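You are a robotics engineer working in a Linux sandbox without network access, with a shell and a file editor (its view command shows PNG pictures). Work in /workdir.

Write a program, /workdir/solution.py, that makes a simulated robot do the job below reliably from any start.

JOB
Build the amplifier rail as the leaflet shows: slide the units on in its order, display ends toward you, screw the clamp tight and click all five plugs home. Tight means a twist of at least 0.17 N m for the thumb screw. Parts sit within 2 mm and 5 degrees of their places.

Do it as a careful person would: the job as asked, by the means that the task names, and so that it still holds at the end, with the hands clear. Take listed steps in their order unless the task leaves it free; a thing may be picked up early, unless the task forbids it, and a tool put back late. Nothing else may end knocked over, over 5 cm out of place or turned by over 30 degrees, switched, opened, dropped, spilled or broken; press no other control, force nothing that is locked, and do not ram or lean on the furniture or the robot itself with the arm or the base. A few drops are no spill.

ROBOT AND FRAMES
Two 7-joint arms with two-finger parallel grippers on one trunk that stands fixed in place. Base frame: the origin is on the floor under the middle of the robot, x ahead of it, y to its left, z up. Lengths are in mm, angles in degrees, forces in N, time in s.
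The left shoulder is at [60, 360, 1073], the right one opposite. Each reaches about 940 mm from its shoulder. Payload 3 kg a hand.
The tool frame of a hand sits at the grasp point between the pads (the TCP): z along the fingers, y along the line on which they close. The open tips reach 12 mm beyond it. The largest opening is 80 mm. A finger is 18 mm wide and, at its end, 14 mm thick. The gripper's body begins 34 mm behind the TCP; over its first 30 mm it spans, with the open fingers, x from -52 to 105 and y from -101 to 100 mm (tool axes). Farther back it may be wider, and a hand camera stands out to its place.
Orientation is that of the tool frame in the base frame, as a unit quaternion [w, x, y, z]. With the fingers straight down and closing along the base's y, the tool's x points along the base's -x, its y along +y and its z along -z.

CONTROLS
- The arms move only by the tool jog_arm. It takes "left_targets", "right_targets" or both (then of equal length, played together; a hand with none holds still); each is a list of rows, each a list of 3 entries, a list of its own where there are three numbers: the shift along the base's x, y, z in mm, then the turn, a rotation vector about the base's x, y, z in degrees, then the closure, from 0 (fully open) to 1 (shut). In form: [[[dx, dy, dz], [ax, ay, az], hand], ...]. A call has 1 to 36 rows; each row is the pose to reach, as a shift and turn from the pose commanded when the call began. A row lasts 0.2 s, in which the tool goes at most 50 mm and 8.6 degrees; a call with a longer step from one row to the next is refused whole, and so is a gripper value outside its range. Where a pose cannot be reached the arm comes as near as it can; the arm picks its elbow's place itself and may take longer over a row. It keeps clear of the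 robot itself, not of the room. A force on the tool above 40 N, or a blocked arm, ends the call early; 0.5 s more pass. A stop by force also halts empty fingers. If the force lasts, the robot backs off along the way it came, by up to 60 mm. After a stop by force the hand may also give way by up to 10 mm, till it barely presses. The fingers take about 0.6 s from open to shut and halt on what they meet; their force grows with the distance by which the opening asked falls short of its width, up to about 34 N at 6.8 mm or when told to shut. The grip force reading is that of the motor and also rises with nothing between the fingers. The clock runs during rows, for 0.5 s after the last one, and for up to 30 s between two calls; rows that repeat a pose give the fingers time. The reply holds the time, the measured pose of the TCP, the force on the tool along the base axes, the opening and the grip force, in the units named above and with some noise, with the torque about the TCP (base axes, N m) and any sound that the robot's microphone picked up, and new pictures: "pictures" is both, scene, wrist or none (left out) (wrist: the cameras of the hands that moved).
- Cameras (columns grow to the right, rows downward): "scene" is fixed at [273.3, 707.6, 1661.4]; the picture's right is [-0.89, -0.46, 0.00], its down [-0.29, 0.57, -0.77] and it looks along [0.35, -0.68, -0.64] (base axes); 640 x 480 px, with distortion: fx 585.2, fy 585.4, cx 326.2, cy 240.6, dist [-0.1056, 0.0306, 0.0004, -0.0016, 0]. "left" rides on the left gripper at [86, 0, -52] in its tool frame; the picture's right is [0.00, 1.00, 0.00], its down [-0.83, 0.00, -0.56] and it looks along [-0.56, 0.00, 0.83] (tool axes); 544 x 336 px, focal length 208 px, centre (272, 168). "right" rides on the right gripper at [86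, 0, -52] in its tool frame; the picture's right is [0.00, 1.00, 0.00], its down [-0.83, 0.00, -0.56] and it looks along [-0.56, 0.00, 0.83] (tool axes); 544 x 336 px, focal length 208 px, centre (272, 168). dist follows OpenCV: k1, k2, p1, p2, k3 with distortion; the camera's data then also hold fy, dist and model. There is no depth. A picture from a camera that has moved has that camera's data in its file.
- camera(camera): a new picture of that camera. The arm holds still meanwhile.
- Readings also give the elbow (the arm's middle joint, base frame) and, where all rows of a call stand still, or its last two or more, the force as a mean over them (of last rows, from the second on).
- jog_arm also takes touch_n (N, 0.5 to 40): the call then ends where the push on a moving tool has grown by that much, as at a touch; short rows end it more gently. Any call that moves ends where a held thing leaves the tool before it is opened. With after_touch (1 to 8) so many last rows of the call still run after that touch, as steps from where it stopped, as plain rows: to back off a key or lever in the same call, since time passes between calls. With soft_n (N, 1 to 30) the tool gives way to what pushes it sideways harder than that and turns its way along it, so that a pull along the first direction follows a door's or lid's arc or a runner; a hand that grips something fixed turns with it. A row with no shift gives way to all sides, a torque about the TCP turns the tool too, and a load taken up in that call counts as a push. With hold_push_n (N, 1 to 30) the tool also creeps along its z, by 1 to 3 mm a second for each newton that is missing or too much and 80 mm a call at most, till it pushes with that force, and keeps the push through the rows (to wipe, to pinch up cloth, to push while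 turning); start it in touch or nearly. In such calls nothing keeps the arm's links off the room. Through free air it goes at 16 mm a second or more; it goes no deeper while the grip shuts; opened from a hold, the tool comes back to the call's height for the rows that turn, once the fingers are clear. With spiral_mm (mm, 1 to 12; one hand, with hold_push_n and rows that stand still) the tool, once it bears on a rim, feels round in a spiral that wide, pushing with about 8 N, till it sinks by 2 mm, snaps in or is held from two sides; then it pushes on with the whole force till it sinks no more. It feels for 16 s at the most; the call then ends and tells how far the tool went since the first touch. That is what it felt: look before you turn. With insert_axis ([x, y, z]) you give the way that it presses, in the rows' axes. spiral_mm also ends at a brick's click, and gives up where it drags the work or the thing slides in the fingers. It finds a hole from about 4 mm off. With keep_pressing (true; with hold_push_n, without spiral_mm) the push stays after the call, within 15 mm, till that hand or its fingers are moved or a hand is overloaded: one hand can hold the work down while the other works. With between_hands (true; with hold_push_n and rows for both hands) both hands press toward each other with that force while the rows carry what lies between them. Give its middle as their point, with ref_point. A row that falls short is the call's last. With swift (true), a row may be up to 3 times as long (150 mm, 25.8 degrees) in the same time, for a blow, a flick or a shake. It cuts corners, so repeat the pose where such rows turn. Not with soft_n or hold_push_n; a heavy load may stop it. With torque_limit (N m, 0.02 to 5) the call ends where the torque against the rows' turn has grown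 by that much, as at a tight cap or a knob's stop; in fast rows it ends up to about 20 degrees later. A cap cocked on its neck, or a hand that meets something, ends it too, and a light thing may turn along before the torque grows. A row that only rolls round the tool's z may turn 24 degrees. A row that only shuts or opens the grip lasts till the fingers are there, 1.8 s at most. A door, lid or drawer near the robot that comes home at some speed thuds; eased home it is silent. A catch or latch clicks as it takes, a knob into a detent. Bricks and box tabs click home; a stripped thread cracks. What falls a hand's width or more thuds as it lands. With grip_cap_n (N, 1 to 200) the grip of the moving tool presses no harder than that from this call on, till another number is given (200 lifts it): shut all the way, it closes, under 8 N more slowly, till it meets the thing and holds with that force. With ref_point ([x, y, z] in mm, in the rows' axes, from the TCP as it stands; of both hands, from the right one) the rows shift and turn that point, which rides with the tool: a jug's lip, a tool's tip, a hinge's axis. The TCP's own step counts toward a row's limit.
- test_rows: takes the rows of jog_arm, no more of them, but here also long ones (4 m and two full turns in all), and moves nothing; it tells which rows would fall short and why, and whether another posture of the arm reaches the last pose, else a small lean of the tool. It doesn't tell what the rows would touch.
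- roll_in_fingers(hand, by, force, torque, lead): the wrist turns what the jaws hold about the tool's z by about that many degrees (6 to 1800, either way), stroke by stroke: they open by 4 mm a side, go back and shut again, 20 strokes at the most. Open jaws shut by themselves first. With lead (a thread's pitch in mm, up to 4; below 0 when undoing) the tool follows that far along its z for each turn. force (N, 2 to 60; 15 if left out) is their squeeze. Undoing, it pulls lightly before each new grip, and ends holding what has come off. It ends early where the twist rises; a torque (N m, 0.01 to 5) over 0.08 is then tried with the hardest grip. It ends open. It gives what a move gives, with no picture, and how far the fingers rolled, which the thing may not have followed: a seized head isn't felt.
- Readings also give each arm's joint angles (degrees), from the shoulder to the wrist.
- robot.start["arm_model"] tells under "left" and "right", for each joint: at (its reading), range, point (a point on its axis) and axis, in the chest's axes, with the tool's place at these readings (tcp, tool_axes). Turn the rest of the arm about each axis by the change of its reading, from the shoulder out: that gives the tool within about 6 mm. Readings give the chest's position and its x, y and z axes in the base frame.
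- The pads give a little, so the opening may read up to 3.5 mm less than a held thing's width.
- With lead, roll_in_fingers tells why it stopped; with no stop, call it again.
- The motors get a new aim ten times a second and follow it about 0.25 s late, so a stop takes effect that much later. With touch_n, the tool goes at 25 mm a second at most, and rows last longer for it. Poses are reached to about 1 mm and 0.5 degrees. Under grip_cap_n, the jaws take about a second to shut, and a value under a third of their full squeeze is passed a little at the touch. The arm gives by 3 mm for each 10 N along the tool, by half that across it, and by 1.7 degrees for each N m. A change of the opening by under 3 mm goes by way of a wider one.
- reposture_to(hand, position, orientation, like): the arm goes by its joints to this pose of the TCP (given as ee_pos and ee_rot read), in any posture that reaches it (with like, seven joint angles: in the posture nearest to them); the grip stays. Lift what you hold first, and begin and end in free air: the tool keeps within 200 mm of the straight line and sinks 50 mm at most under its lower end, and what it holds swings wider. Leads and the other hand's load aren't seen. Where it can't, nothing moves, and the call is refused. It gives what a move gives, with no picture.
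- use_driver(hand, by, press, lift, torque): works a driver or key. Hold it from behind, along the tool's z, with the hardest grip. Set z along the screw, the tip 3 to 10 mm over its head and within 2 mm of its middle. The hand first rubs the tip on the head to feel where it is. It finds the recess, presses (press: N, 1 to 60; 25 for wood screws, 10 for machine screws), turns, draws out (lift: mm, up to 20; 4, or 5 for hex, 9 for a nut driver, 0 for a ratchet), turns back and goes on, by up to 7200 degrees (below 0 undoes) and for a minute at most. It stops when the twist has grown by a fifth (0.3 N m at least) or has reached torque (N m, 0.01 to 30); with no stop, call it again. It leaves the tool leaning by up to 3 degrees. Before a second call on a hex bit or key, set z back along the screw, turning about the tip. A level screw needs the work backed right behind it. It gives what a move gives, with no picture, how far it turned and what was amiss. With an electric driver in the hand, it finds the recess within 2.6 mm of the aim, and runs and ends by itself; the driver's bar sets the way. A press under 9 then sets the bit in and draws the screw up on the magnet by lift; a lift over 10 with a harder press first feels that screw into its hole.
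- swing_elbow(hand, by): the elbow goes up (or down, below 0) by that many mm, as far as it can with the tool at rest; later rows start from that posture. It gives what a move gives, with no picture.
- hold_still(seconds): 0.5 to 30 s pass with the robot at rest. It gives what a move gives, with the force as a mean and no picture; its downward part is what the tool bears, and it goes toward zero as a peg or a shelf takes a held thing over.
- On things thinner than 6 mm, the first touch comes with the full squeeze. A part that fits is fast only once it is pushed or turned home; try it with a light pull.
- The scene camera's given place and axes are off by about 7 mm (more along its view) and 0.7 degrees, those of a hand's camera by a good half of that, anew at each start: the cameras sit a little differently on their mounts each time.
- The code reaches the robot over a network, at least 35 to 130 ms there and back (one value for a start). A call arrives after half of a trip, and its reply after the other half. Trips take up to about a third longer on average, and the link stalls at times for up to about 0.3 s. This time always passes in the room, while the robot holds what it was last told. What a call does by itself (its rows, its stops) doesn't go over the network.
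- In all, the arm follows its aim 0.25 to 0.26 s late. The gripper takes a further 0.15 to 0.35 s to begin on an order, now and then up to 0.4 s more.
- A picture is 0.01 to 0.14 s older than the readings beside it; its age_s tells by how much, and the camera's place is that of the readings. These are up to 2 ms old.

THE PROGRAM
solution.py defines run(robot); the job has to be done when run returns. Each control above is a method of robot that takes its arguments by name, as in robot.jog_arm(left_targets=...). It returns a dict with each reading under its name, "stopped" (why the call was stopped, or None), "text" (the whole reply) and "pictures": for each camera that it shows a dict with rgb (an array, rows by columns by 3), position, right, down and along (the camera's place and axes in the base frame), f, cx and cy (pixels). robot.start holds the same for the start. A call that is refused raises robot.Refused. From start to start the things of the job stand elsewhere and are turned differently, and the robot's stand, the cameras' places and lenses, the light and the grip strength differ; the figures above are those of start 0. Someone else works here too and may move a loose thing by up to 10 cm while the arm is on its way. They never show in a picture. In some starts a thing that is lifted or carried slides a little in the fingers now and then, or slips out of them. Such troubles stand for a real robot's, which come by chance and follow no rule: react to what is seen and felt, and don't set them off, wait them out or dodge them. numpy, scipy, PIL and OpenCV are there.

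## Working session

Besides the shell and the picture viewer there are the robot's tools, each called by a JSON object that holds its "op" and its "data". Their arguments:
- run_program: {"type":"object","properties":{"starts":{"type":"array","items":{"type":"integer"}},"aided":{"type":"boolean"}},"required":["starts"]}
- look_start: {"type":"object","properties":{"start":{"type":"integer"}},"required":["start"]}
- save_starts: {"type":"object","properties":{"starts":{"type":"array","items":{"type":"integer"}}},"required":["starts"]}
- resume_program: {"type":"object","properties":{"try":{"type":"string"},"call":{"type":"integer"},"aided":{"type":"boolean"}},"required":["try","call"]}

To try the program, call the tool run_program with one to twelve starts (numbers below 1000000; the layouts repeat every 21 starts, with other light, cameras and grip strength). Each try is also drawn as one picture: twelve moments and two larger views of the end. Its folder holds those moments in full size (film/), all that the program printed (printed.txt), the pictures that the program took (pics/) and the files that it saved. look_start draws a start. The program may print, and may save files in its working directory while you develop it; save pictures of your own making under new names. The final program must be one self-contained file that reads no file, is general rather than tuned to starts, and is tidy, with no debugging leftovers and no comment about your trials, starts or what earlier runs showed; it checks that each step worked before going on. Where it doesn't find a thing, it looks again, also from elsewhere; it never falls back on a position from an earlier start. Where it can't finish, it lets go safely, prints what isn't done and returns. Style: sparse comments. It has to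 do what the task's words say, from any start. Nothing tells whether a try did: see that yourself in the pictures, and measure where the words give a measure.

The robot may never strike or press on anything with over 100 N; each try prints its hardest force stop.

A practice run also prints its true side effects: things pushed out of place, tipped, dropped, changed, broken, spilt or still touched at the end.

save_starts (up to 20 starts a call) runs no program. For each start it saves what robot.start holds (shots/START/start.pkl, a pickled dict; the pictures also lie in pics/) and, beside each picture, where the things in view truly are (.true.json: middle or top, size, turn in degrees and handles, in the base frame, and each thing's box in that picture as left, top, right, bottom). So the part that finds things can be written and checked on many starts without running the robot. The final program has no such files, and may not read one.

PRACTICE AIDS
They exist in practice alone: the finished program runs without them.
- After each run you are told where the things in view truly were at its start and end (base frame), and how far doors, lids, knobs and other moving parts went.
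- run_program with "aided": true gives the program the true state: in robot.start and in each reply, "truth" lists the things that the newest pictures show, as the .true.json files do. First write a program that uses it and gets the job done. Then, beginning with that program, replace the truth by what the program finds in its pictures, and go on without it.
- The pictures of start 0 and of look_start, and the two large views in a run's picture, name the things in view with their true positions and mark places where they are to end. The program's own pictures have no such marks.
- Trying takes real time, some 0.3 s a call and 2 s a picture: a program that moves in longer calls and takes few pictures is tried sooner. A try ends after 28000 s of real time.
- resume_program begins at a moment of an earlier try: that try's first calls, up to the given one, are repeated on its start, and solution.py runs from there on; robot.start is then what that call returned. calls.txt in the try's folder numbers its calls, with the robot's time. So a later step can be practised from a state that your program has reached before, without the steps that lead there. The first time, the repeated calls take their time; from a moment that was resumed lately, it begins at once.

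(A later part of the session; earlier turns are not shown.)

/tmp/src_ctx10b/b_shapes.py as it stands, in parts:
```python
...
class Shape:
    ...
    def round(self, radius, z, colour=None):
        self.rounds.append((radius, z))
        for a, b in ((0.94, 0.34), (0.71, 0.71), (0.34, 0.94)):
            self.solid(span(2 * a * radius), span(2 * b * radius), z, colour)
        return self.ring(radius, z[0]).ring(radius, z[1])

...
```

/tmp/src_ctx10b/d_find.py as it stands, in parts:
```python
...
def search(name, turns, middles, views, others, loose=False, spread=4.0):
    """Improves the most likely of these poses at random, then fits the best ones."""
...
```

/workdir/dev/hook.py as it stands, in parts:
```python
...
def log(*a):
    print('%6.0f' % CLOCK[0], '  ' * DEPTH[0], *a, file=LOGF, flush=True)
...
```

```bash
cd /workdir/dev; export OMP_NUM_THREADS=1 OPENBLAS_NUM_THREADS=1; python - <<'E'
import re,glob
import numpy as np
for f in sorted(glob.glob('/workdir/runs/03[0-6]_*/log.txt')):
    L=[re.sub(r'\s+',' ',l).replace('[ ','[').replace(' ]',']') for l in open(f).read().split('\n')]
    for i,l in enumerate(L):
        m=re.search(r'grasp (\w+) (\w+ plug)@.* tilt(\d+) .*grip\[(.*?)\] z\[(.*?)\]',l)
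        if not m or int(m[3])<45 or 'put_down' not in ''.join(L[i:i+4]): continue
        z0=np.array(m[5].split(),float)
        if abs(z0[2])<.5: continue
        nx=L[i:i+16]; v=[re.search(r'= view .*q[\d.]+/([\d.]+) grip\[(.*?)\] z\[(.*?)\]',x) for x in nx]; v=[x for x in v if x]
        t=[re.search(r'load \[(.*?)\]',x) for x in nx]; t=[x for x in t if x]
        if not v or not t: continue
        z1=np.array(v[0][3].split(),float); lean=lambda z: np.degrees(np.arccos(abs(z[2])))
        nxt=next((x for x in L[i+4:] if 'seen '+m[2] in x and abs(float(re.search(r'@\[(\S+)',x)[1])-float(t[0][1].split()[0]))<8),'')
        print(f.split('/')[3][:14],m[1][0],m[2][0],'plan',m[4],round(lean(z0)),'seen',v[0][2],round(lean(z1)),v[0][1],'touch z',t[0][1].split()[2],'then',nxt[-10:])
E
grep -n -A32 "^def find_held" ../src/*.py | cut -d- -f3- | cut -c1-130
```

```text
030_start34 r w plan -11.1 0. 19.8 45 seen -10.7 -0. 20.4 42 0.66 touch z 26.8 then q0.41/0.70
030_start36 r w plan -11.1 0. 19.8 45 seen -12.6 -0.3 20.7 44 0.71 touch z 26.3 then q0.37/0.73
030_start40 r w plan 11.1 0. 19.7 45 seen 9.9 -0.7 21.7 41 0.75 touch z 26.6 then q0.49/0.75
030_start74 l g plan 14.4 0. 16. 55 seen 15.3 -0.1 14.9 55 0.72 touch z 26.1 then q0.66/0.54
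030_start79 l w plan -11.1 0. 19.8 45 seen -8.9 -0.3 22.9 32 0.82 touch z 27. then q0.09/0.28
030_start79 r w plan -11.1 0. 19.8 45 seen -12.3 0.5 20.2 45 0.69 touch z 26.4 then q0.51/0.77
031_start84 r w plan -11.1 0. 19.8 45 seen -11.5 -0. 19.9 43 0.72 touch z 26.5 then q0.38/0.70
031_start89 r g plan 0. -8.4 27.3 55 seen 0.7 -7.2 29.9 59 0.61 touch z -1.4 then q0.53/0.32
031_start90 l w plan 11.1 -0. 23.5 45 seen 11.7 1. 25.3 43 0.82 touch z 25.6 then q0.34/0.62
031_start91 r g plan -0. 8.4 27.3 55 seen -0.2 8.9 28.2 61 0.66 touch z 14.2 then q0.81/0.74
031_start91 r g plan 0. 8.4 27.3 55 seen -0.3 8.8 25.5 59 0.68 touch z 0.3 then q0.59/0.45
031_start91 r w plan 11.1 0. 19.7 45 seen 10.3 -0.5 20.2 44 0.74 touch z 26.6 then q0.45/0.73
031_start92 r w plan -11.1 0. 19.8 45 seen -12.2 -0.7 18.4 42 0.78 touch z 26.5 then q0.46/0.74
031_start93 r w plan 11.1 0. 19.8 45 seen 10.4 0.4 20.2 43 0.66 touch z 26.5 then q0.50/0.76
031_start98 r g plan 14.4 0. 16. 55 seen 13.7 -0.2 16.2 55 0.72 touch z 26.2 then q0.76/0.80
032_start1003 l w plan 11.1 0. 19.8 45 seen 11.6 0.9 21.6 41 0.54 touch z 26.5 then q0.42/0.66
032_start1005 r w plan -11.1 0. 19.8 45 seen -11.4 -0.6 20.7 44 0.79 touch z 26.1 then q0.45/0.77
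032_start102 r w plan -11.1 -0. 19.8 45 seen -10.2 0.1 21.4 43 0.76 touch z 26. then q0.49/0.78
032_start1021 r w plan -11.1 0. 19.8 45 seen -12. -0.7 21.7 45 0.74 touch z 26.2 then q0.51/0.78
032_start1021 l w plan -0. 11.4 27.3 55 seen 0.6 12.6 26.2 55 0.49 touch z -0.2 then 
032_start1023 r w plan -11.1 0. 19.8 45 seen -11.4 0.3 19. 43 0.75 touch z 26.5 then q0.43/0.71
032_start1027 r w plan -11.1 0. 19.8 45 seen -11.2 -0. 20.8 44 0.73 touch z 26.3 then q0.47/0.69
033_start2024 r w plan -11.1 0. 19.7 45 seen -12.1 0.6 20.2 44 0.73 touch z 25.9 then q0.45/0.74
033_start2025 r w plan 11.1 0. 19.8 45 seen 10.3 0.4 23.1 30 0.72 touch z 27.5 then q0.08/0.22
033_start2025 r w plan -11.1 -0. 19.8 45 seen -10.6 -0.3 19.3 42 0.73 touch z 26.8 then q0.38/0.61
033_start2029 r w plan -11.1 0. 19.8 45 seen -11. 0.4 20.5 45 0.65 touch z 26.1 then q0.35/0.68
033_start2030 l g plan -10.1 -0. 19.8 45 seen -9.4 -0. 21.4 30 0.75 touch z 27.2 then q0.20/0.18
033_start2030 r g plan 10.1 -0. 19.8 45 seen 10.3 0.1 20.4 38 0.68 touch z 27. then q0.53/0.35
033_start2032 l w plan -11.1 -0. 19.8 45 seen -11.1 -0.4 19.8 44 0.73 touch z 25.7 then q0.40/0.71
033_start2034 r w plan -11.1 -0. 19.8 45 seen -12.2 0. 19.9 42 0.53 touch z 26.9 then q0.38/0.61
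033_start2035 r w plan -11.1 0. 19.8 45 seen -11.2 0.1 19.1 43 0.74 touch z 26.2 then q0.42/0.69
036_start3030 r w plan -11.1 0. 19.8 45 seen -9.9 0.1 24.1 32 0.79 touch z 26.7 then q0.06/0.24
036_start3030 l w plan -11. 0. 19.7 46 seen -10.7 0.5 22.3 31 0.72 touch z 26.8 then q0.05/0.07
036_start3030 l w plan -11.1 0. 19.8 45 seen -10.7 0.5 22.5 31 0.70 touch z 26.6 then q0.08/0.14
036_start3030 r w plan -11.1 0. 19.8 45 seen -8.8 0. 22.2 31 0.84 touch z 26.4 then q0.09/0.21
036_start3030 l w plan -10.6 -0. 22.5 47 seen -13.5 0.5 25.5 33 0.73 touch z 26.5 then q0.08/0.13
036_start3030 r w plan -11.1 -0. 19.8 45 seen -11.4 0.1 20.4 42 0.72 touch z 25.9 then q0.50/0.72
036_start3030 r w plan 0. -8. 7.9 45 seen 0.1 -8. 7.7 44 0.59 touch z 34.5 then q0.46/0.49
036_start3030 l w plan -0. -11.4 27.2 55 seen 0.6 -11.4 26.4 54 0.62 touch z -0.5 then q0.75/0.63
036_start3031 r g plan 0. 8.4 27.3 55 seen 0.4 8. 24.5 63 0.67 touch z 14.5 then 
036_start3031 r g plan 0. 8.4 27.3 55 seen 0.5 8.8 25.2 60 0.64 touch z 0.3 then q0.53/0.48
036_start3031 r w plan -11.1 0. 19.7 45 seen -11.5 -0.3 20.5 44 0.69 touch z 26.5 then q0.50/0.76
036_start3034 r w plan -11.1 0. 19.7 45 seen -11.3 0.1 19.9 45 0.72 touch z 25.7 then q0.45/0.73
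036_start3037 r w plan -11.1 -0. 19.8 45 seen -10.8 -0.1 21. 42 0.65 touch z 26.2 then q0.44/0.66
036_start3037 r w plan 11.1 -0. 19.8 45 seen 11.4 0.1 20.1 42 0.57 touch z 26.2 then q0.36/0.64
036_start3037 r w plan -11.1 0. 19.8 45 seen -10.3 -0.2 19.9 42 0.65 touch z 26.4 then q0.44/0.67
036_start3039 r w plan 11.1 0. 19.7 45 seen 12.3 -0.5 21.1 41 0.60 touch z 26.4 then q0.40/0.53
036_start3042 r w plan -11.1 0. 19.8 45 seen -10.8 -0.5 21.5 32 0.71 touch z 26.8 then q0.06/0.19
036_start3042 l w plan -11.1 -0. 19.8 45 seen -10.9 0.1 18.7 44 0.76 touch z 26.2 then q0.48/0.70
../src/d_find.py:299:def find_held(part, tool, view, others):
    """The part as it sits between the pads now. It is likelier to have sunk than to have turned or gone sideways."""
    axes = pad_axes(tool.R)
    slides = grid(np.arange(-6, 7, 2), np.arange(-24, 3, 1.5), np.arange(-21, 22, 3))
    turns = turn(slides[:, 2:] * axes[:, 1], 1)
    middles = tool.p + turns @ (part.middle - tool.p) + slides[:, :2] @ axes[:, [0, 2]].T
    turns = turns @ part.pose.R
    i = (looks(part.shape).score(turns, middles, [view], 2) - np.abs(slides) @ [0.01, 0.003, 0.004]).argmax()
    starts = [(part.pose.moved(-sunk * axes[:, 2]), 0.1) for sunk in (0, 2, 4, 7, 10)]
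    starts += [(part.pose, 3), (Pose(middles[i] - turns[i] @ part.shape.middle, turns[i]), 1)]
    guesses = [Thing(part.name, part.shape, pose, slack([mm, 1, 2], [0.5, 5, 0.5], axes, tool.p - pose.p))
               for pose, mm in starts]
    for guess in guesses:
        fit([guess], [view], others)

    def worth(guess):
        change = guess.pose * part.pose.inv()
        along, _, up = np.abs((change(tool.p) - tool.p) @ axes)
        shown = min(1, guess.seen / (guesses[0].seen + 1))
        return guess.support * shown ** 0.5 - min(0.1 * along, 0.12) - 0.004 * up - 0.006 * change.apart(Pose())[1]

    return max(guesses, key=worth)


def find_leaflet(rail, views):
    """Its panels repeat and its edge is a double line, so shifted fits are weighed against each other."""
    shape, R = SHAPES["leaflet"], rail.pose.R @ rests("leaflet")[0]

    def whiteness(leaflet):
        points, white = leaflet.pose(grid(np.arange(-200, 201, 8), [0], np.arange(3, 60, 5))), COLOURS.index("white")
        paper = [sample(view.paints[white], view.project(points))[view.shows(points, [rail])] for view in views]
        return np.concatenate(paper + [[0]]).mean() / 255
```

```bash
cd /workdir; ls; wc -l src/*; grep -n "def " src/h_handle.py src/d_find.py
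```

```text
__pycache__
build.sh
dev
pics
runs
shots
solution.py
src
start0
truthlib.py
v
   62 src/a_base.py
  224 src/b_shapes.py
  151 src/c_fit.py
  349 src/d_find.py
  209 src/e_arm.py
  168 src/f_plan.py
  297 src/g_bench.py
  304 src/h_handle.py
  282 src/i_job.py
 2046 total
src/h_handle.py:12:    def __init__(self, robot):
src/h_handle.py:17:    def lane(self):
src/h_handle.py:20:    def seat(self, place, out=0.0, yaw=0.0):
src/h_handle.py:23:    def assembly(self, places):
src/h_handle.py:29:    def ways_in(self, place):
src/h_handle.py:33:        def passes(grip, yaw, margin):
src/h_handle.py:37:        def twist(way):
src/h_handle.py:48:    def lifted(self, arm, part, grip):
src/h_handle.py:54:    def mounting(self, part, things, margin):
src/h_handle.py:62:    def way_in(self, place, yaw, grip):
src/h_handle.py:66:    def holds(self, part, ways, things, margin):
src/h_handle.py:71:        def room_for(arm, grip):
src/h_handle.py:76:        def for_rest(rest, pedestal):
src/h_handle.py:94:    def spots(self, part, pedestal):
src/h_handle.py:107:    def landings(self, arm, part, grip, rest, spots, margin):
src/h_handle.py:119:    def plan_shift(self, part, margin, ways):
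src/h_handle.py:127:        def ready(moved):
src/h_handle.py:130:        def turnable(moved):
src/h_handle.py:150:    def hover(self, arm, part, grip, margin):
src/h_handle.py:164:    def grasp(self, arm, part, grip):
src/h_handle.py:180:    def pick(self, arm, part, grip, margin):
src/h_handle.py:192:    def check_hold(self, arm):
src/h_handle.py:202:    def let_go(self, arm):
src/h_handle.py:209:    def put_down(self, arm, pose):
src/h_handle.py:217:    def lower(self, arm, pose):
src/h_handle.py:228:    def put_away(self, arm):
src/h_handle.py:241:    def shift(self, part, efforts=EFFORTS):
src/h_handle.py:253:    def blockers(self, part):
src/h_handle.py:262:    def free(self, part):
src/h_handle.py:265:    def clear_lane(self):
src/h_handle.py:269:        def hinders(part):
src/h_handle.py:279:    def candidates(self, place):
src/h_handle.py:283:    def fetch(self, place):
src/d_find.py:27:def blur(image, sigma):
src/d_find.py:31:def paint(view, bare):
src/d_find.py:33:    def tints(sigma):
src/d_find.py:50:def edge_maps(view, reach):
src/d_find.py:69:    def __init__(self, shape):
src/d_find.py:89:    def score(self, turns, middles, views, reach, every=1):
src/d_find.py:116:def rate(thing, views):
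src/d_find.py:121:def calibrate(thing, views):
src/d_find.py:136:def rests(name):
src/d_find.py:145:def drop(shape, R):
src/d_find.py:150:def grid(*axes):
src/d_find.py:154:def floor(points, things):
src/d_find.py:165:def best_views(point, views, others, count=5):
src/d_find.py:170:def search(name, turns, middles, views, others, loose=False, spread=4.0):
src/d_find.py:193:def seam(thing, views):
src/d_find.py:208:def best_twin(thing, views, others, lead=0.0):
src/d_find.py:225:def clearance(thing, others):
src/d_find.py:231:def merit(thing, others):
src/d_find.py:236:def search_at(name, spot, views, others):
src/d_find.py:257:def spots_for(name, views, area, others):
src/d_find.py:278:def possible(thing, others):
src/d_find.py:286:def find(name, views, area, others):
src/d_find.py:299:def find_held(part, tool, view, others):
src/d_find.py:314:    def worth(guess):
src/d_find.py:323:def find_leaflet(rail, views):
src/d_find.py:327:    def whiteness(leaflet):
src/d_find.py:332:    def shifted(leaflet, xs, ys, yaws):
```

```bash
cd /workdir; cat src/h_handle.py; sed -n 60,135p src/d_find.py; sed -n 295,325p src/d_find.py
```

```text
# ---------------------------------------------------------------- handling loose parts

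HOVER, PATIENCE = 45, 25
TOPPLING = turn(Y, 135)  # a screw that stood on its head falls over from here


class Handler(Bench):
    """Plans how to take parts, and moves them to where they can be taken for mounting."""

    def __init__(self, robot):
        super().__init__(robot)
        self.todo = list(PLACES)

    @property
    def lane(self):
        return Thing("lane", LANE, self.rail.pose)

    def seat(self, place, out=0.0, yaw=0.0):
        return self.rail.pose * place.pose(out, yaw)

    def assembly(self, places):
        return [Thing(place.name, SHAPES[place.name], self.seat(place)) for place in places]

    # planning

    @functools.cache
    def ways_in(self, place):
        """The grips and yaws that leave the right hand room all along the way into the place."""
        arm, things = self.right, self.fittings + self.room + self.assembly(PLACES[:PLACES.index(place)])

        def passes(grip, yaw, margin):
            ends = [self.seat(place, out, yaw) for out in (place.released, place.length)]
            return all(grip.fits(arm, end, things, margin) and arm.stretch(end * grip.pose) < 702 for end in ends)

        def twist(way):
            grip, yaw = way
            return abs(arm.stance(self.seat(place, 0, yaw) * grip.pose)[2])

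        for margin in (2.5, 1):
            options = [[(grip, yaw) for yaw in place.yaws if passes(grip, yaw, margin)]
                       for grip in mounting_grips(place.name)]
            if any(options):
                return sorted((min(ways, key=twist) for ways in options if ways), key=lambda way: twist(way) > 100)
        return []

    def lifted(self, arm, part, grip):
        """The arm as it would be after taking the part; None if it cannot get there."""
        tool = part.pose * grip.pose
        route = self.route(arm, raised(tool, HOVER), [tool])
        return route and arm.loaded(part, grip, route[1])

    def mounting(self, part, things, margin):
        """The grips and yaws with which the part can go from where it lies into its place."""
        place = next(place for place in self.todo if place.name == part.name)
        for grip, yaw in self.ways_in(place):
            loaded = grip.fits(self.right, part.pose, things, margin) and self.lifted(self.right, part, grip)
            if loaded and self.route(loaded, *self.way_in(place, yaw, grip)):
                yield grip, yaw

    def way_in(self, place, yaw, grip):
        mouth, end = (self.seat(place, out, yaw) * grip.pose for out in (place.length, place.released))
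        return mouth, [end]

    def holds(self, part, ways, things, margin):
        """Gives a function that lists the arms and grips that can take the part and set it down in a rest."""
        things = sorted(things, key=lambda thing: 50 if thing.name == "bench" else gap(part, thing, 150))

        @functools.cache
        def room_for(arm, grip):
            return grip.fits(arm, part.pose, things, margin)

        lifted = functools.cache(lambda arm, grip: self.lifted(arm, part, grip))

        def for_rest(rest, pedestal):
            tried, middle = set(), drop(part.shape, rest) - rest[2] @ part.shape.middle
            for grip in ways:
                R = rest @ grip.pose.R
                if R[2, 2] > -0.55 or abs(R[2, 1]) > 0.35 or grip.rough and rest[2] @ part.pose.R[2] < 0.7:
                    continue
                sag = abs(R[2, 1]) * (grip.opening(margin) / 2 + 14)
                if middle + rest[2] @ grip.pose.p - sag < headroom(R, pedestal - margin) - 0.01:
                    continue
                for arm in (self.right, self.left):
                    kind = (arm, *np.round(R.ravel(), 1))
                    if kind not in tried and room_for(arm, grip):
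                        tried.add(kind)
                        if lifted(arm, grip):
                            yield arm, grip, lifted(arm, grip)

        return for_rest

    def spots(self, part, pedestal):
        """Where a part can be set down: on the plug board, or at the roomiest spots of the bench."""
        if pedestal:
            return self.fittings[-1].pose([[x, 0, pedestal] for x in (0, -30, 30)])
        points, out = self.rail.pose(grid(np.arange(-240, 451, 15), np.arange(-150, 150, 15), [0])), []
        things = [thing for thing in self.around(part) + [self.lane] if thing.name != "bench"]
        room = np.min([thing.shape.depth(thing.pose.local(points + 12 * Z)) for thing in things], 0)
        far = np.maximum(np.linalg.norm((points - self.right.shoulder)[:, :2], axis=1) - 720, 0)
        for i in np.argsort(0.04 * np.linalg.norm(points - part.middle, axis=1) + 0.3 * far - np.minimum(room, 80)):
            if len(out) < 16 and all(np.linalg.norm(points[i] - spot) > 50 for spot in out):
                out.append(points[i])
        return out

    def landings(self, arm, part, grip, rest, spots, margin):
        """The part as it would lie where the hand can set it down in that rest."""
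        things = self.around(part)
        for spot in spots:
            near = [thing for thing in things + [self.lane] if thing.shape.depth(thing.pose.local([spot]))[0] > 0.5]
            turns = [turn(Z, yaw) @ rest for yaw in range(0, 360, 20)]
            poses = [Pose(spot + drop(part.shape, R) * Z - R @ part.shape.middle, R) for R in turns]
            for pose in sorted(poses, key=lambda pose: abs(arm.stance(pose * grip.pose)[2])):
                moved = Thing(part.name, part.shape, pose)
                if grip.fits(arm, pose, things, margin) and not in_the_way([(moved, 12)], near, 0):
                    yield moved

    def plan_shift(self, part, margin, ways):
        """An arm, a grip and a new pose from which the part is ready for mounting, or nearer to being so."""
        things, now = self.around(part), askew(part.name, part.pose.R)
        screw = part.name == "screw"
        ranked = sorted(rests(part.name) + [TOPPLING] * (screw and now > 80), key=lambda rest: askew(part.name, rest))
        spots = {pedestal: self.spots(part, pedestal) for pedestal in ((0,) if screw else (0, BOARD_TOP))}
        later, holds = things + [self.lane], self.holds(part, ways, things, margin)

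        def ready(moved):
            return any(self.mounting(moved, later, MARGINS[0]))

        def turnable(moved):
            better = [rest for rest in ranked if askew(part.name, rest) < now - 30]
            then = self.holds(moved, grips(moved) if better else [], things, MARGINS[0])
            return not better or any(any(then(rest, max(spots))) for rest in better)

        for low, high, good in ((-1, 1, ready), (-1, now - 30, bool), (now - 30, now + 30, turnable)):
            deadline = time.process_time() + PATIENCE
            for rest, pedestal in itertools.product(ranked, spots):
                if not low < askew(part.name, rest) < high or pedestal and askew(part.name, rest) > now - 30:
                    continue
                for arm, grip, loaded in itertools.islice(holds(rest, pedestal), 8):
                    landings = itertools.islice(self.landings(arm, part, grip, rest, spots[pedestal], margin), 60)
                    landings = itertools.takewhile(lambda _: time.process_time() < deadline, landings)
                    for moved in itertools.islice(filter(good, landings), 5):
                        if self.route(loaded, moved.pose * grip.pose):
                            return arm, grip, moved.pose
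        return None

    # taking and setting down

    def hover(self, arm, part, grip, margin):
        """Opens the hand over the part and looks whether it still lies there."""
        tool = part.pose * grip.pose
        self.travel(arm, raised(tool, HOVER), onward=[tool], opening=grip.opening(margin))
        view = self.look(arm)
        seen = Thing(part.name, part.shape, part.pose, FLAT if part.slack is FLAT else slack([2, 2, 0.6], 2))
        fit([seen], [view], self.beside(part), (4, 3, 2, 2, 1.5, 1.5))
        if rate(seen, [view]) > 0.6 and seen.pose.apart(part.pose)[0] < 5:
            part.pose = seen.pose
        elif not part.trusted:
            raise Trouble(f"the {part.name} is not where it was", part)
        part.trusted = False
        return seen, view

    def grasp(self, arm, part, grip):
        tool = part.pose * grip.pose
        arm.go(raised(tool, 28), mm=5, rest=1, touch_n=6)
        arm.settle(raised(tool, 24))
        if arm.move(arm.true(tool), mm=3, rest=1, touch_n=4) and arm.pose.apart(tool)[0] > 2:
            arm.move(raised(arm.aim, 30), mm=5)
            raise Trouble(f"the fingers met something by the {part.name}", part)
        arm.grip(0)
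        width = np.clip(arm.opening + 1, 9, grip.width + 2) if grip.rough else grip.width
        arm.load, arm.hold = part, Grip(grip.pose * Pose(tool.local(arm.pose.p) * [1, 0, 1]), width, grip.rough)
        self.loose.remove(part)
        for other in self.loose:
            other.stuck &= gap(other, part, 150) == 150
        if not arm.holding():
            raise Trouble(f"the {part.name} is not between the fingers")

    def pick(self, arm, part, grip, margin):
        seen, view = self.hover(arm, part, grip, margin)
        others, matters = self.beside(part), part.slack is FLAT and not grip.rough
        if matters and part.doubts < 2 and best_twin(seen, [view], others, 0.06) is not seen:
            views = [view] + self.views_of(part.middle, 2)
            fit([seen], views, others)
            rate(seen, views)
            part.pose, part.doubts = best_twin(seen, views, others).pose, part.doubts + 1
            raise Trouble(f"the {part.name} may lie the other way round")
        self.grasp(arm, part, grip)
        arm.go(arm.aim.moved(15 * Z), mm=4, touch_n=10)

    def check_hold(self, arm):
        view, part = self.look(arm), arm.load
        if not arm.holding():
            raise Trouble(f"the {part.name} has left the fingers")
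        found = find_held(part.at(arm.load_pose()), arm.pose, view, self.things)
        if found.support < 0.25:
            raise Trouble(f"the {part.name} does not sit right in the fingers")
        part.pose, part.support, arm.hold.pose = found.pose, found.support, found.pose.inv() * arm.pose
        return view

    def let_go(self, arm):
        part, part.pose = arm.load, arm.load_pose()
        arm.grip(arm.hold.opening(MARGINS[1]))
        arm.load = None
        arm.move(raised(arm.aim, 45), mm=8, rest=1)
        return part

    def put_down(self, arm, pose):
        self.travel(arm, pose * arm.hold.pose, 28)
        if not arm.hold.rough:
            self.check_hold(arm)
        if not arm.hold.fits(arm, pose, self.around(), -1.5):
            raise Trouble(f"the {arm.load.name} has turned in the fingers")
        self.lower(arm, pose)

    def lower(self, arm, pose):
        """Sets the held part down by touch."""
        tool = pose * arm.hold.pose
        if not arm.move(arm.true(tool.moved(20 * Z)), arm.true(tool.moved(6 * Z)), mm=3, rest=1, touch_n=3):
            arm.move(arm.true(tool.moved(-12 * Z)), mm=1, touch_n=2)
        part = self.let_go(arm)
        self.loose.append(Thing(part.name, part.shape, Pose([*part.pose.p[:2], pose.p[2]], pose.R)))
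        if arm.hold.rough:
            self.locate(self.loose[-1])
            self.look_for(part.name)

    def put_away(self, arm):
        """Sets the held part down at a free spot, as upright as the grip allows."""
        part, grip = arm.load, arm.hold
        level = [rest for rest in rests(part.name) if (rest @ grip.pose.R)[2, 2] < -0.5]
        level.sort(key=lambda rest: askew(part.name, rest))
        for tight, rest, height in itertools.product((False, True), level, (0, 4, 10)):
            spots = [spot + height * Z for spot in self.spots(part, 0)]
            for moved in itertools.islice(self.landings(arm, part, grip, rest, spots, MARGINS[-1]), 30):
                if self.route(arm, moved.pose * grip.pose, tight=tight):
                    self.travel(arm, moved.pose * grip.pose, 35)
                    return self.lower(arm, moved.pose.moved(-height * Z))
        raise Trouble(f"there is no room to put the {part.name} down")

    def shift(self, part, efforts=EFFORTS):
        """Moves the part to a better spot, if there is a way to."""
        for margin, ways in [] if part.stuck else efforts:
            plan = self.plan_shift(part, margin, ways(part))
            if plan:
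                arm, grip, pose = plan
                self.pick(arm, part, grip, margin)
                self.put_down(arm, pose)
                return True
        part.stuck |= efforts[-1] == EFFORTS[-1]
        return False

    def blockers(self, part):
        """The loose parts without which a hand could take this one."""
        fixed, found = self.fittings + self.mounted + self.room, Counter()
        others = [other for other in self.loose if other is not part and gap(other, part, 150) < 150]
        for grip, arm in itertools.product(grips(part) if others else (), (self.left, self.right)):
            if grip.fits(arm, part.pose, fixed, MARGINS[1]):
                found[in_the_way(arm.pieces(part.pose * grip.pose, grip.opening(MARGINS[1])), others, MARGINS[1])] += 1
        return [other for other, _ in found.most_common() if other]

    def free(self, part):
        return self.shift(part) or any(self.shift(other) for other in self.blockers(part))

    def clear_lane(self):
        """Moves away the parts that would be in the way of the assembly or hemmed in by it."""
        due, built = self.todo[0], self.assembly(self.todo)

        def hinders(part):
            room = gap(part, self.lane, 110)
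            at_risk = due.name in SLIDERS and part.name not in SLIDERS and room < 110
            return room < 3 or at_risk and not any(self.mounting(part, self.around(part) + built, MARGINS[0]))

        for _ in range(2):
            for part in sorted(self.loose, key=lambda part: gap(part, self.lane, 110)):
                if part in self.loose and not part.stuck and [part] != self.candidates(due)[:1] and hinders(part):
                    self.free(part)

    def candidates(self, place):
        parts = [part for part in self.loose if part.name == place.name]
        return sorted(parts, key=lambda part: (part.stuck, gap(part, self.lane, 500)))

    def fetch(self, place):
        """Gets a part for the place into the right hand, and tells with which yaw it is to go in."""
        for _ in range(8):
            for arm in (self.left, self.right):
                if not self.route(arm, arm.home) and self.route(arm, arm.home, tight=True):
                    self.park(arm)
            if not self.candidates(place):
                self.look_for(place.name)
            self.clear_lane()
            if not self.candidates(place):
                raise Trouble(f"no {place.name} was found")
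            part = self.candidates(place)[0]
            for margin, ways in EFFORTS:
                for grip, yaw in self.mounting(part, self.around(part), margin):
                    self.pick(self.right, part, grip, margin)
                    return yaw
                if self.shift(part, [(margin, ways)]):
                    break
            else:
                if not self.free(part) and all(other.stuck for other in self.candidates(place)):
                    raise Trouble(f"the {part.name} cannot be gripped where it lies", part)
        raise Trouble(f"the {place.name} could not be made ready")
                for k in range(8)]
        view.edges[reach] = (255 * np.array(maps)).astype(np.uint8)
    return view.edges[reach]


class Looks:
    """Points on a shape's edges, on its skin and just around it, with the directions they show from."""
    WAYS = np.float32(Rotation.random(400, 0).apply(Z))

    def __init__(self, shape):
        chance, body = np.random.default_rng(0), [Thing("", shape, Pose())]
        edges = chance.permutation(len(shape.points))[:110]
        skin, colours, area = [], [], shape.size @ np.roll(shape.size, 1)
        for lo, hi, colour in zip(shape.lo, shape.hi, shape.colours):
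            for axis, level in [(a, side[a]) for a in range(3) for side in (lo, hi)]:
                count = round((150 if colour in ("hole", "display") else 60) * np.delete(hi - lo, axis).prod() / area)
                spots = lo + (hi - lo) * chance.uniform(0.15, 0.85, (count, 3))
                spots[:, axis] = level
                skin += list(spots)
                colours += [COLOURS.index(colour)] * count
        halo = shape.middle + (shape.size + 9) * chance.uniform(-0.5, 0.5, (3000, 3))
        halo = halo[np.abs(shape.depth(halo) - 3.8) < 1][:90]
        self.tangents, self.edges, self.skin = np.float32(shape.tangents[edges]), len(edges), len(edges) + len(skin)
        self.colours = np.int32([0] * len(edges) + colours + [COLOURS.index(shape.colours[0])] * len(halo))
        points = np.vstack([shape.points[edges], skin, halo])
        self.shown = np.array([~hidden(points, shape.middle + 1e4 * way, body) for way in self.WAYS])
        self.shown[:, self.skin:] &= [~hidden(halo, shape.middle - 1e4 * way, body) for way in self.WAYS]
        self.points = np.float32(points - shape.middle)

    def score(self, turns, middles, views, reach, every=1):
        """How well each of the poses explains the pictures."""
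        sums, counts = np.zeros((2, 3, len(turns)))
        n, skin = -(-self.edges // every), -(-self.skin // every)
        points, tangents, colours = self.points[::every].T, self.tangents[::every].T, self.colours[::every][n:]
        for view in views:
            camera, (width, height), (cx, cy) = view.camera, view.size.tolist(), view.centre.tolist()
            R, p = np.float32(camera.R.T @ turns), np.float32(camera.local(middles))
            rows = R.transpose(1, 0, 2).reshape(-1, 3)
            (x, y, z), (dx, dy, dz) = ((rows @ a).reshape(3, len(R), -1) for a in (points, tangents))
            z = np.maximum(z + p[:, 2:], 1)
            x, y = (x + p[:, :1]) / z, (y + p[:, 1:2]) / z
            u = np.clip(x * view.f + cx + 0.5, 0, width - 1).astype(np.int32)
            v = np.clip(y * view.f + cy + 0.5, 0, height - 1).astype(np.int32)
            pixel, side = v * width + u, (np.einsum("ni,nij->nj", -p, R) @ self.WAYS.T).argmax(1)
            shown = self.shown[side, ::every] & view.free.take(pixel)
            way = np.rint(np.arctan2(dy - y[:, :n] * dz, dx - x[:, :n] * dz) * (8 / np.pi)).astype(np.int32) & 7
            found = np.hstack([edge_maps(view, reach).take(way * width * height + pixel[:, :n]),
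                               view.paints.take(colours * width * height + pixel[:, n:])])
            sums += np.add.reduceat(found * shown, [0, n, skin], 1, np.int32).T
            counts += np.add.reduceat(shown, [0, n, skin], 1, np.int32).T
        return [1, 0.6, -0.6] @ (sums / (counts + 6 / every)) / 255


looks = functools.cache(Looks)


def rate(thing, views):
    thing.score = looks(thing.shape).score(thing.pose.R[None], thing.middle[None], views, 1)[0]
    return thing.quality


def calibrate(thing, views):
    """Finds how the camera sits on its mount, from pictures of one level thing from several sides."""
    chance, best, mount = np.random.default_rng(0), np.zeros((1, 6)), views[0].mount
    mount[:] = 0
    for reach, scale in ((3, 1), (3, 0.7), (3, 0.5), (2, 0.3), (2, 0.2), (1, 0.1)):
        tries = chance.choice(best, 1500) + chance.normal(0, scale, (1500, 6)) * (10, 10, 1.2, 4, 4, 4)
        turns, middles = turn(tries[:, 2:3] * Z, 1) @ thing.pose.R, thing.middle + tries[:, :2] @ [X, Y]
        scores = sum(looks(thing.shape).score(turns, middles - tries[:, 3:] @ v.camera.R.T, [v], reach) for v in views)
        best = tries[np.argsort(-scores)[:30]]
    i = scores.argmax()
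    thing.pose, mount[:3] = Pose(middles[i] - turns[i] @ thing.shape.middle, turns[i]), tries[i, 3:]
    fit([thing], views, reaches=(3, 2, 2, 1.5, 1.5, 1.5), mounts=[mount])
    return rate(thing, views)


                break
    return best


def find_held(part, tool, view, others):
    """The part as it sits between the pads now. It is likelier to have sunk than to have turned or gone sideways."""
    axes = pad_axes(tool.R)
    slides = grid(np.arange(-6, 7, 2), np.arange(-24, 3, 1.5), np.arange(-21, 22, 3))
    turns = turn(slides[:, 2:] * axes[:, 1], 1)
    middles = tool.p + turns @ (part.middle - tool.p) + slides[:, :2] @ axes[:, [0, 2]].T
    turns = turns @ part.pose.R
    i = (looks(part.shape).score(turns, middles, [view], 2) - np.abs(slides) @ [0.01, 0.003, 0.004]).argmax()
    starts = [(part.pose.moved(-sunk * axes[:, 2]), 0.1) for sunk in (0, 2, 4, 7, 10)]
    starts += [(part.pose, 3), (Pose(middles[i] - turns[i] @ part.shape.middle, turns[i]), 1)]
    guesses = [Thing(part.name, part.shape, pose, slack([mm, 1, 2], [0.5, 5, 0.5], axes, tool.p - pose.p))
               for pose, mm in starts]
    for guess in guesses:
        fit([guess], [view], others)

    def worth(guess):
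        change = guess.pose * part.pose.inv()
        along, _, up = np.abs((change(tool.p) - tool.p) @ axes)
        shown = min(1, guess.seen / (guesses[0].seen + 1))
        return guess.support * shown ** 0.5 - min(0.1 * along, 0.12) - 0.004 * up - 0.006 * change.apart(Pose())[1]

    return max(guesses, key=worth)


def find_leaflet(rail, views):
    """Its panels repeat and its edge is a double line, so shifted fits are weighed against each other."""
    shape, R = SHAPES["leaflet"], rail.pose.R @ rests("leaflet")[0]
```

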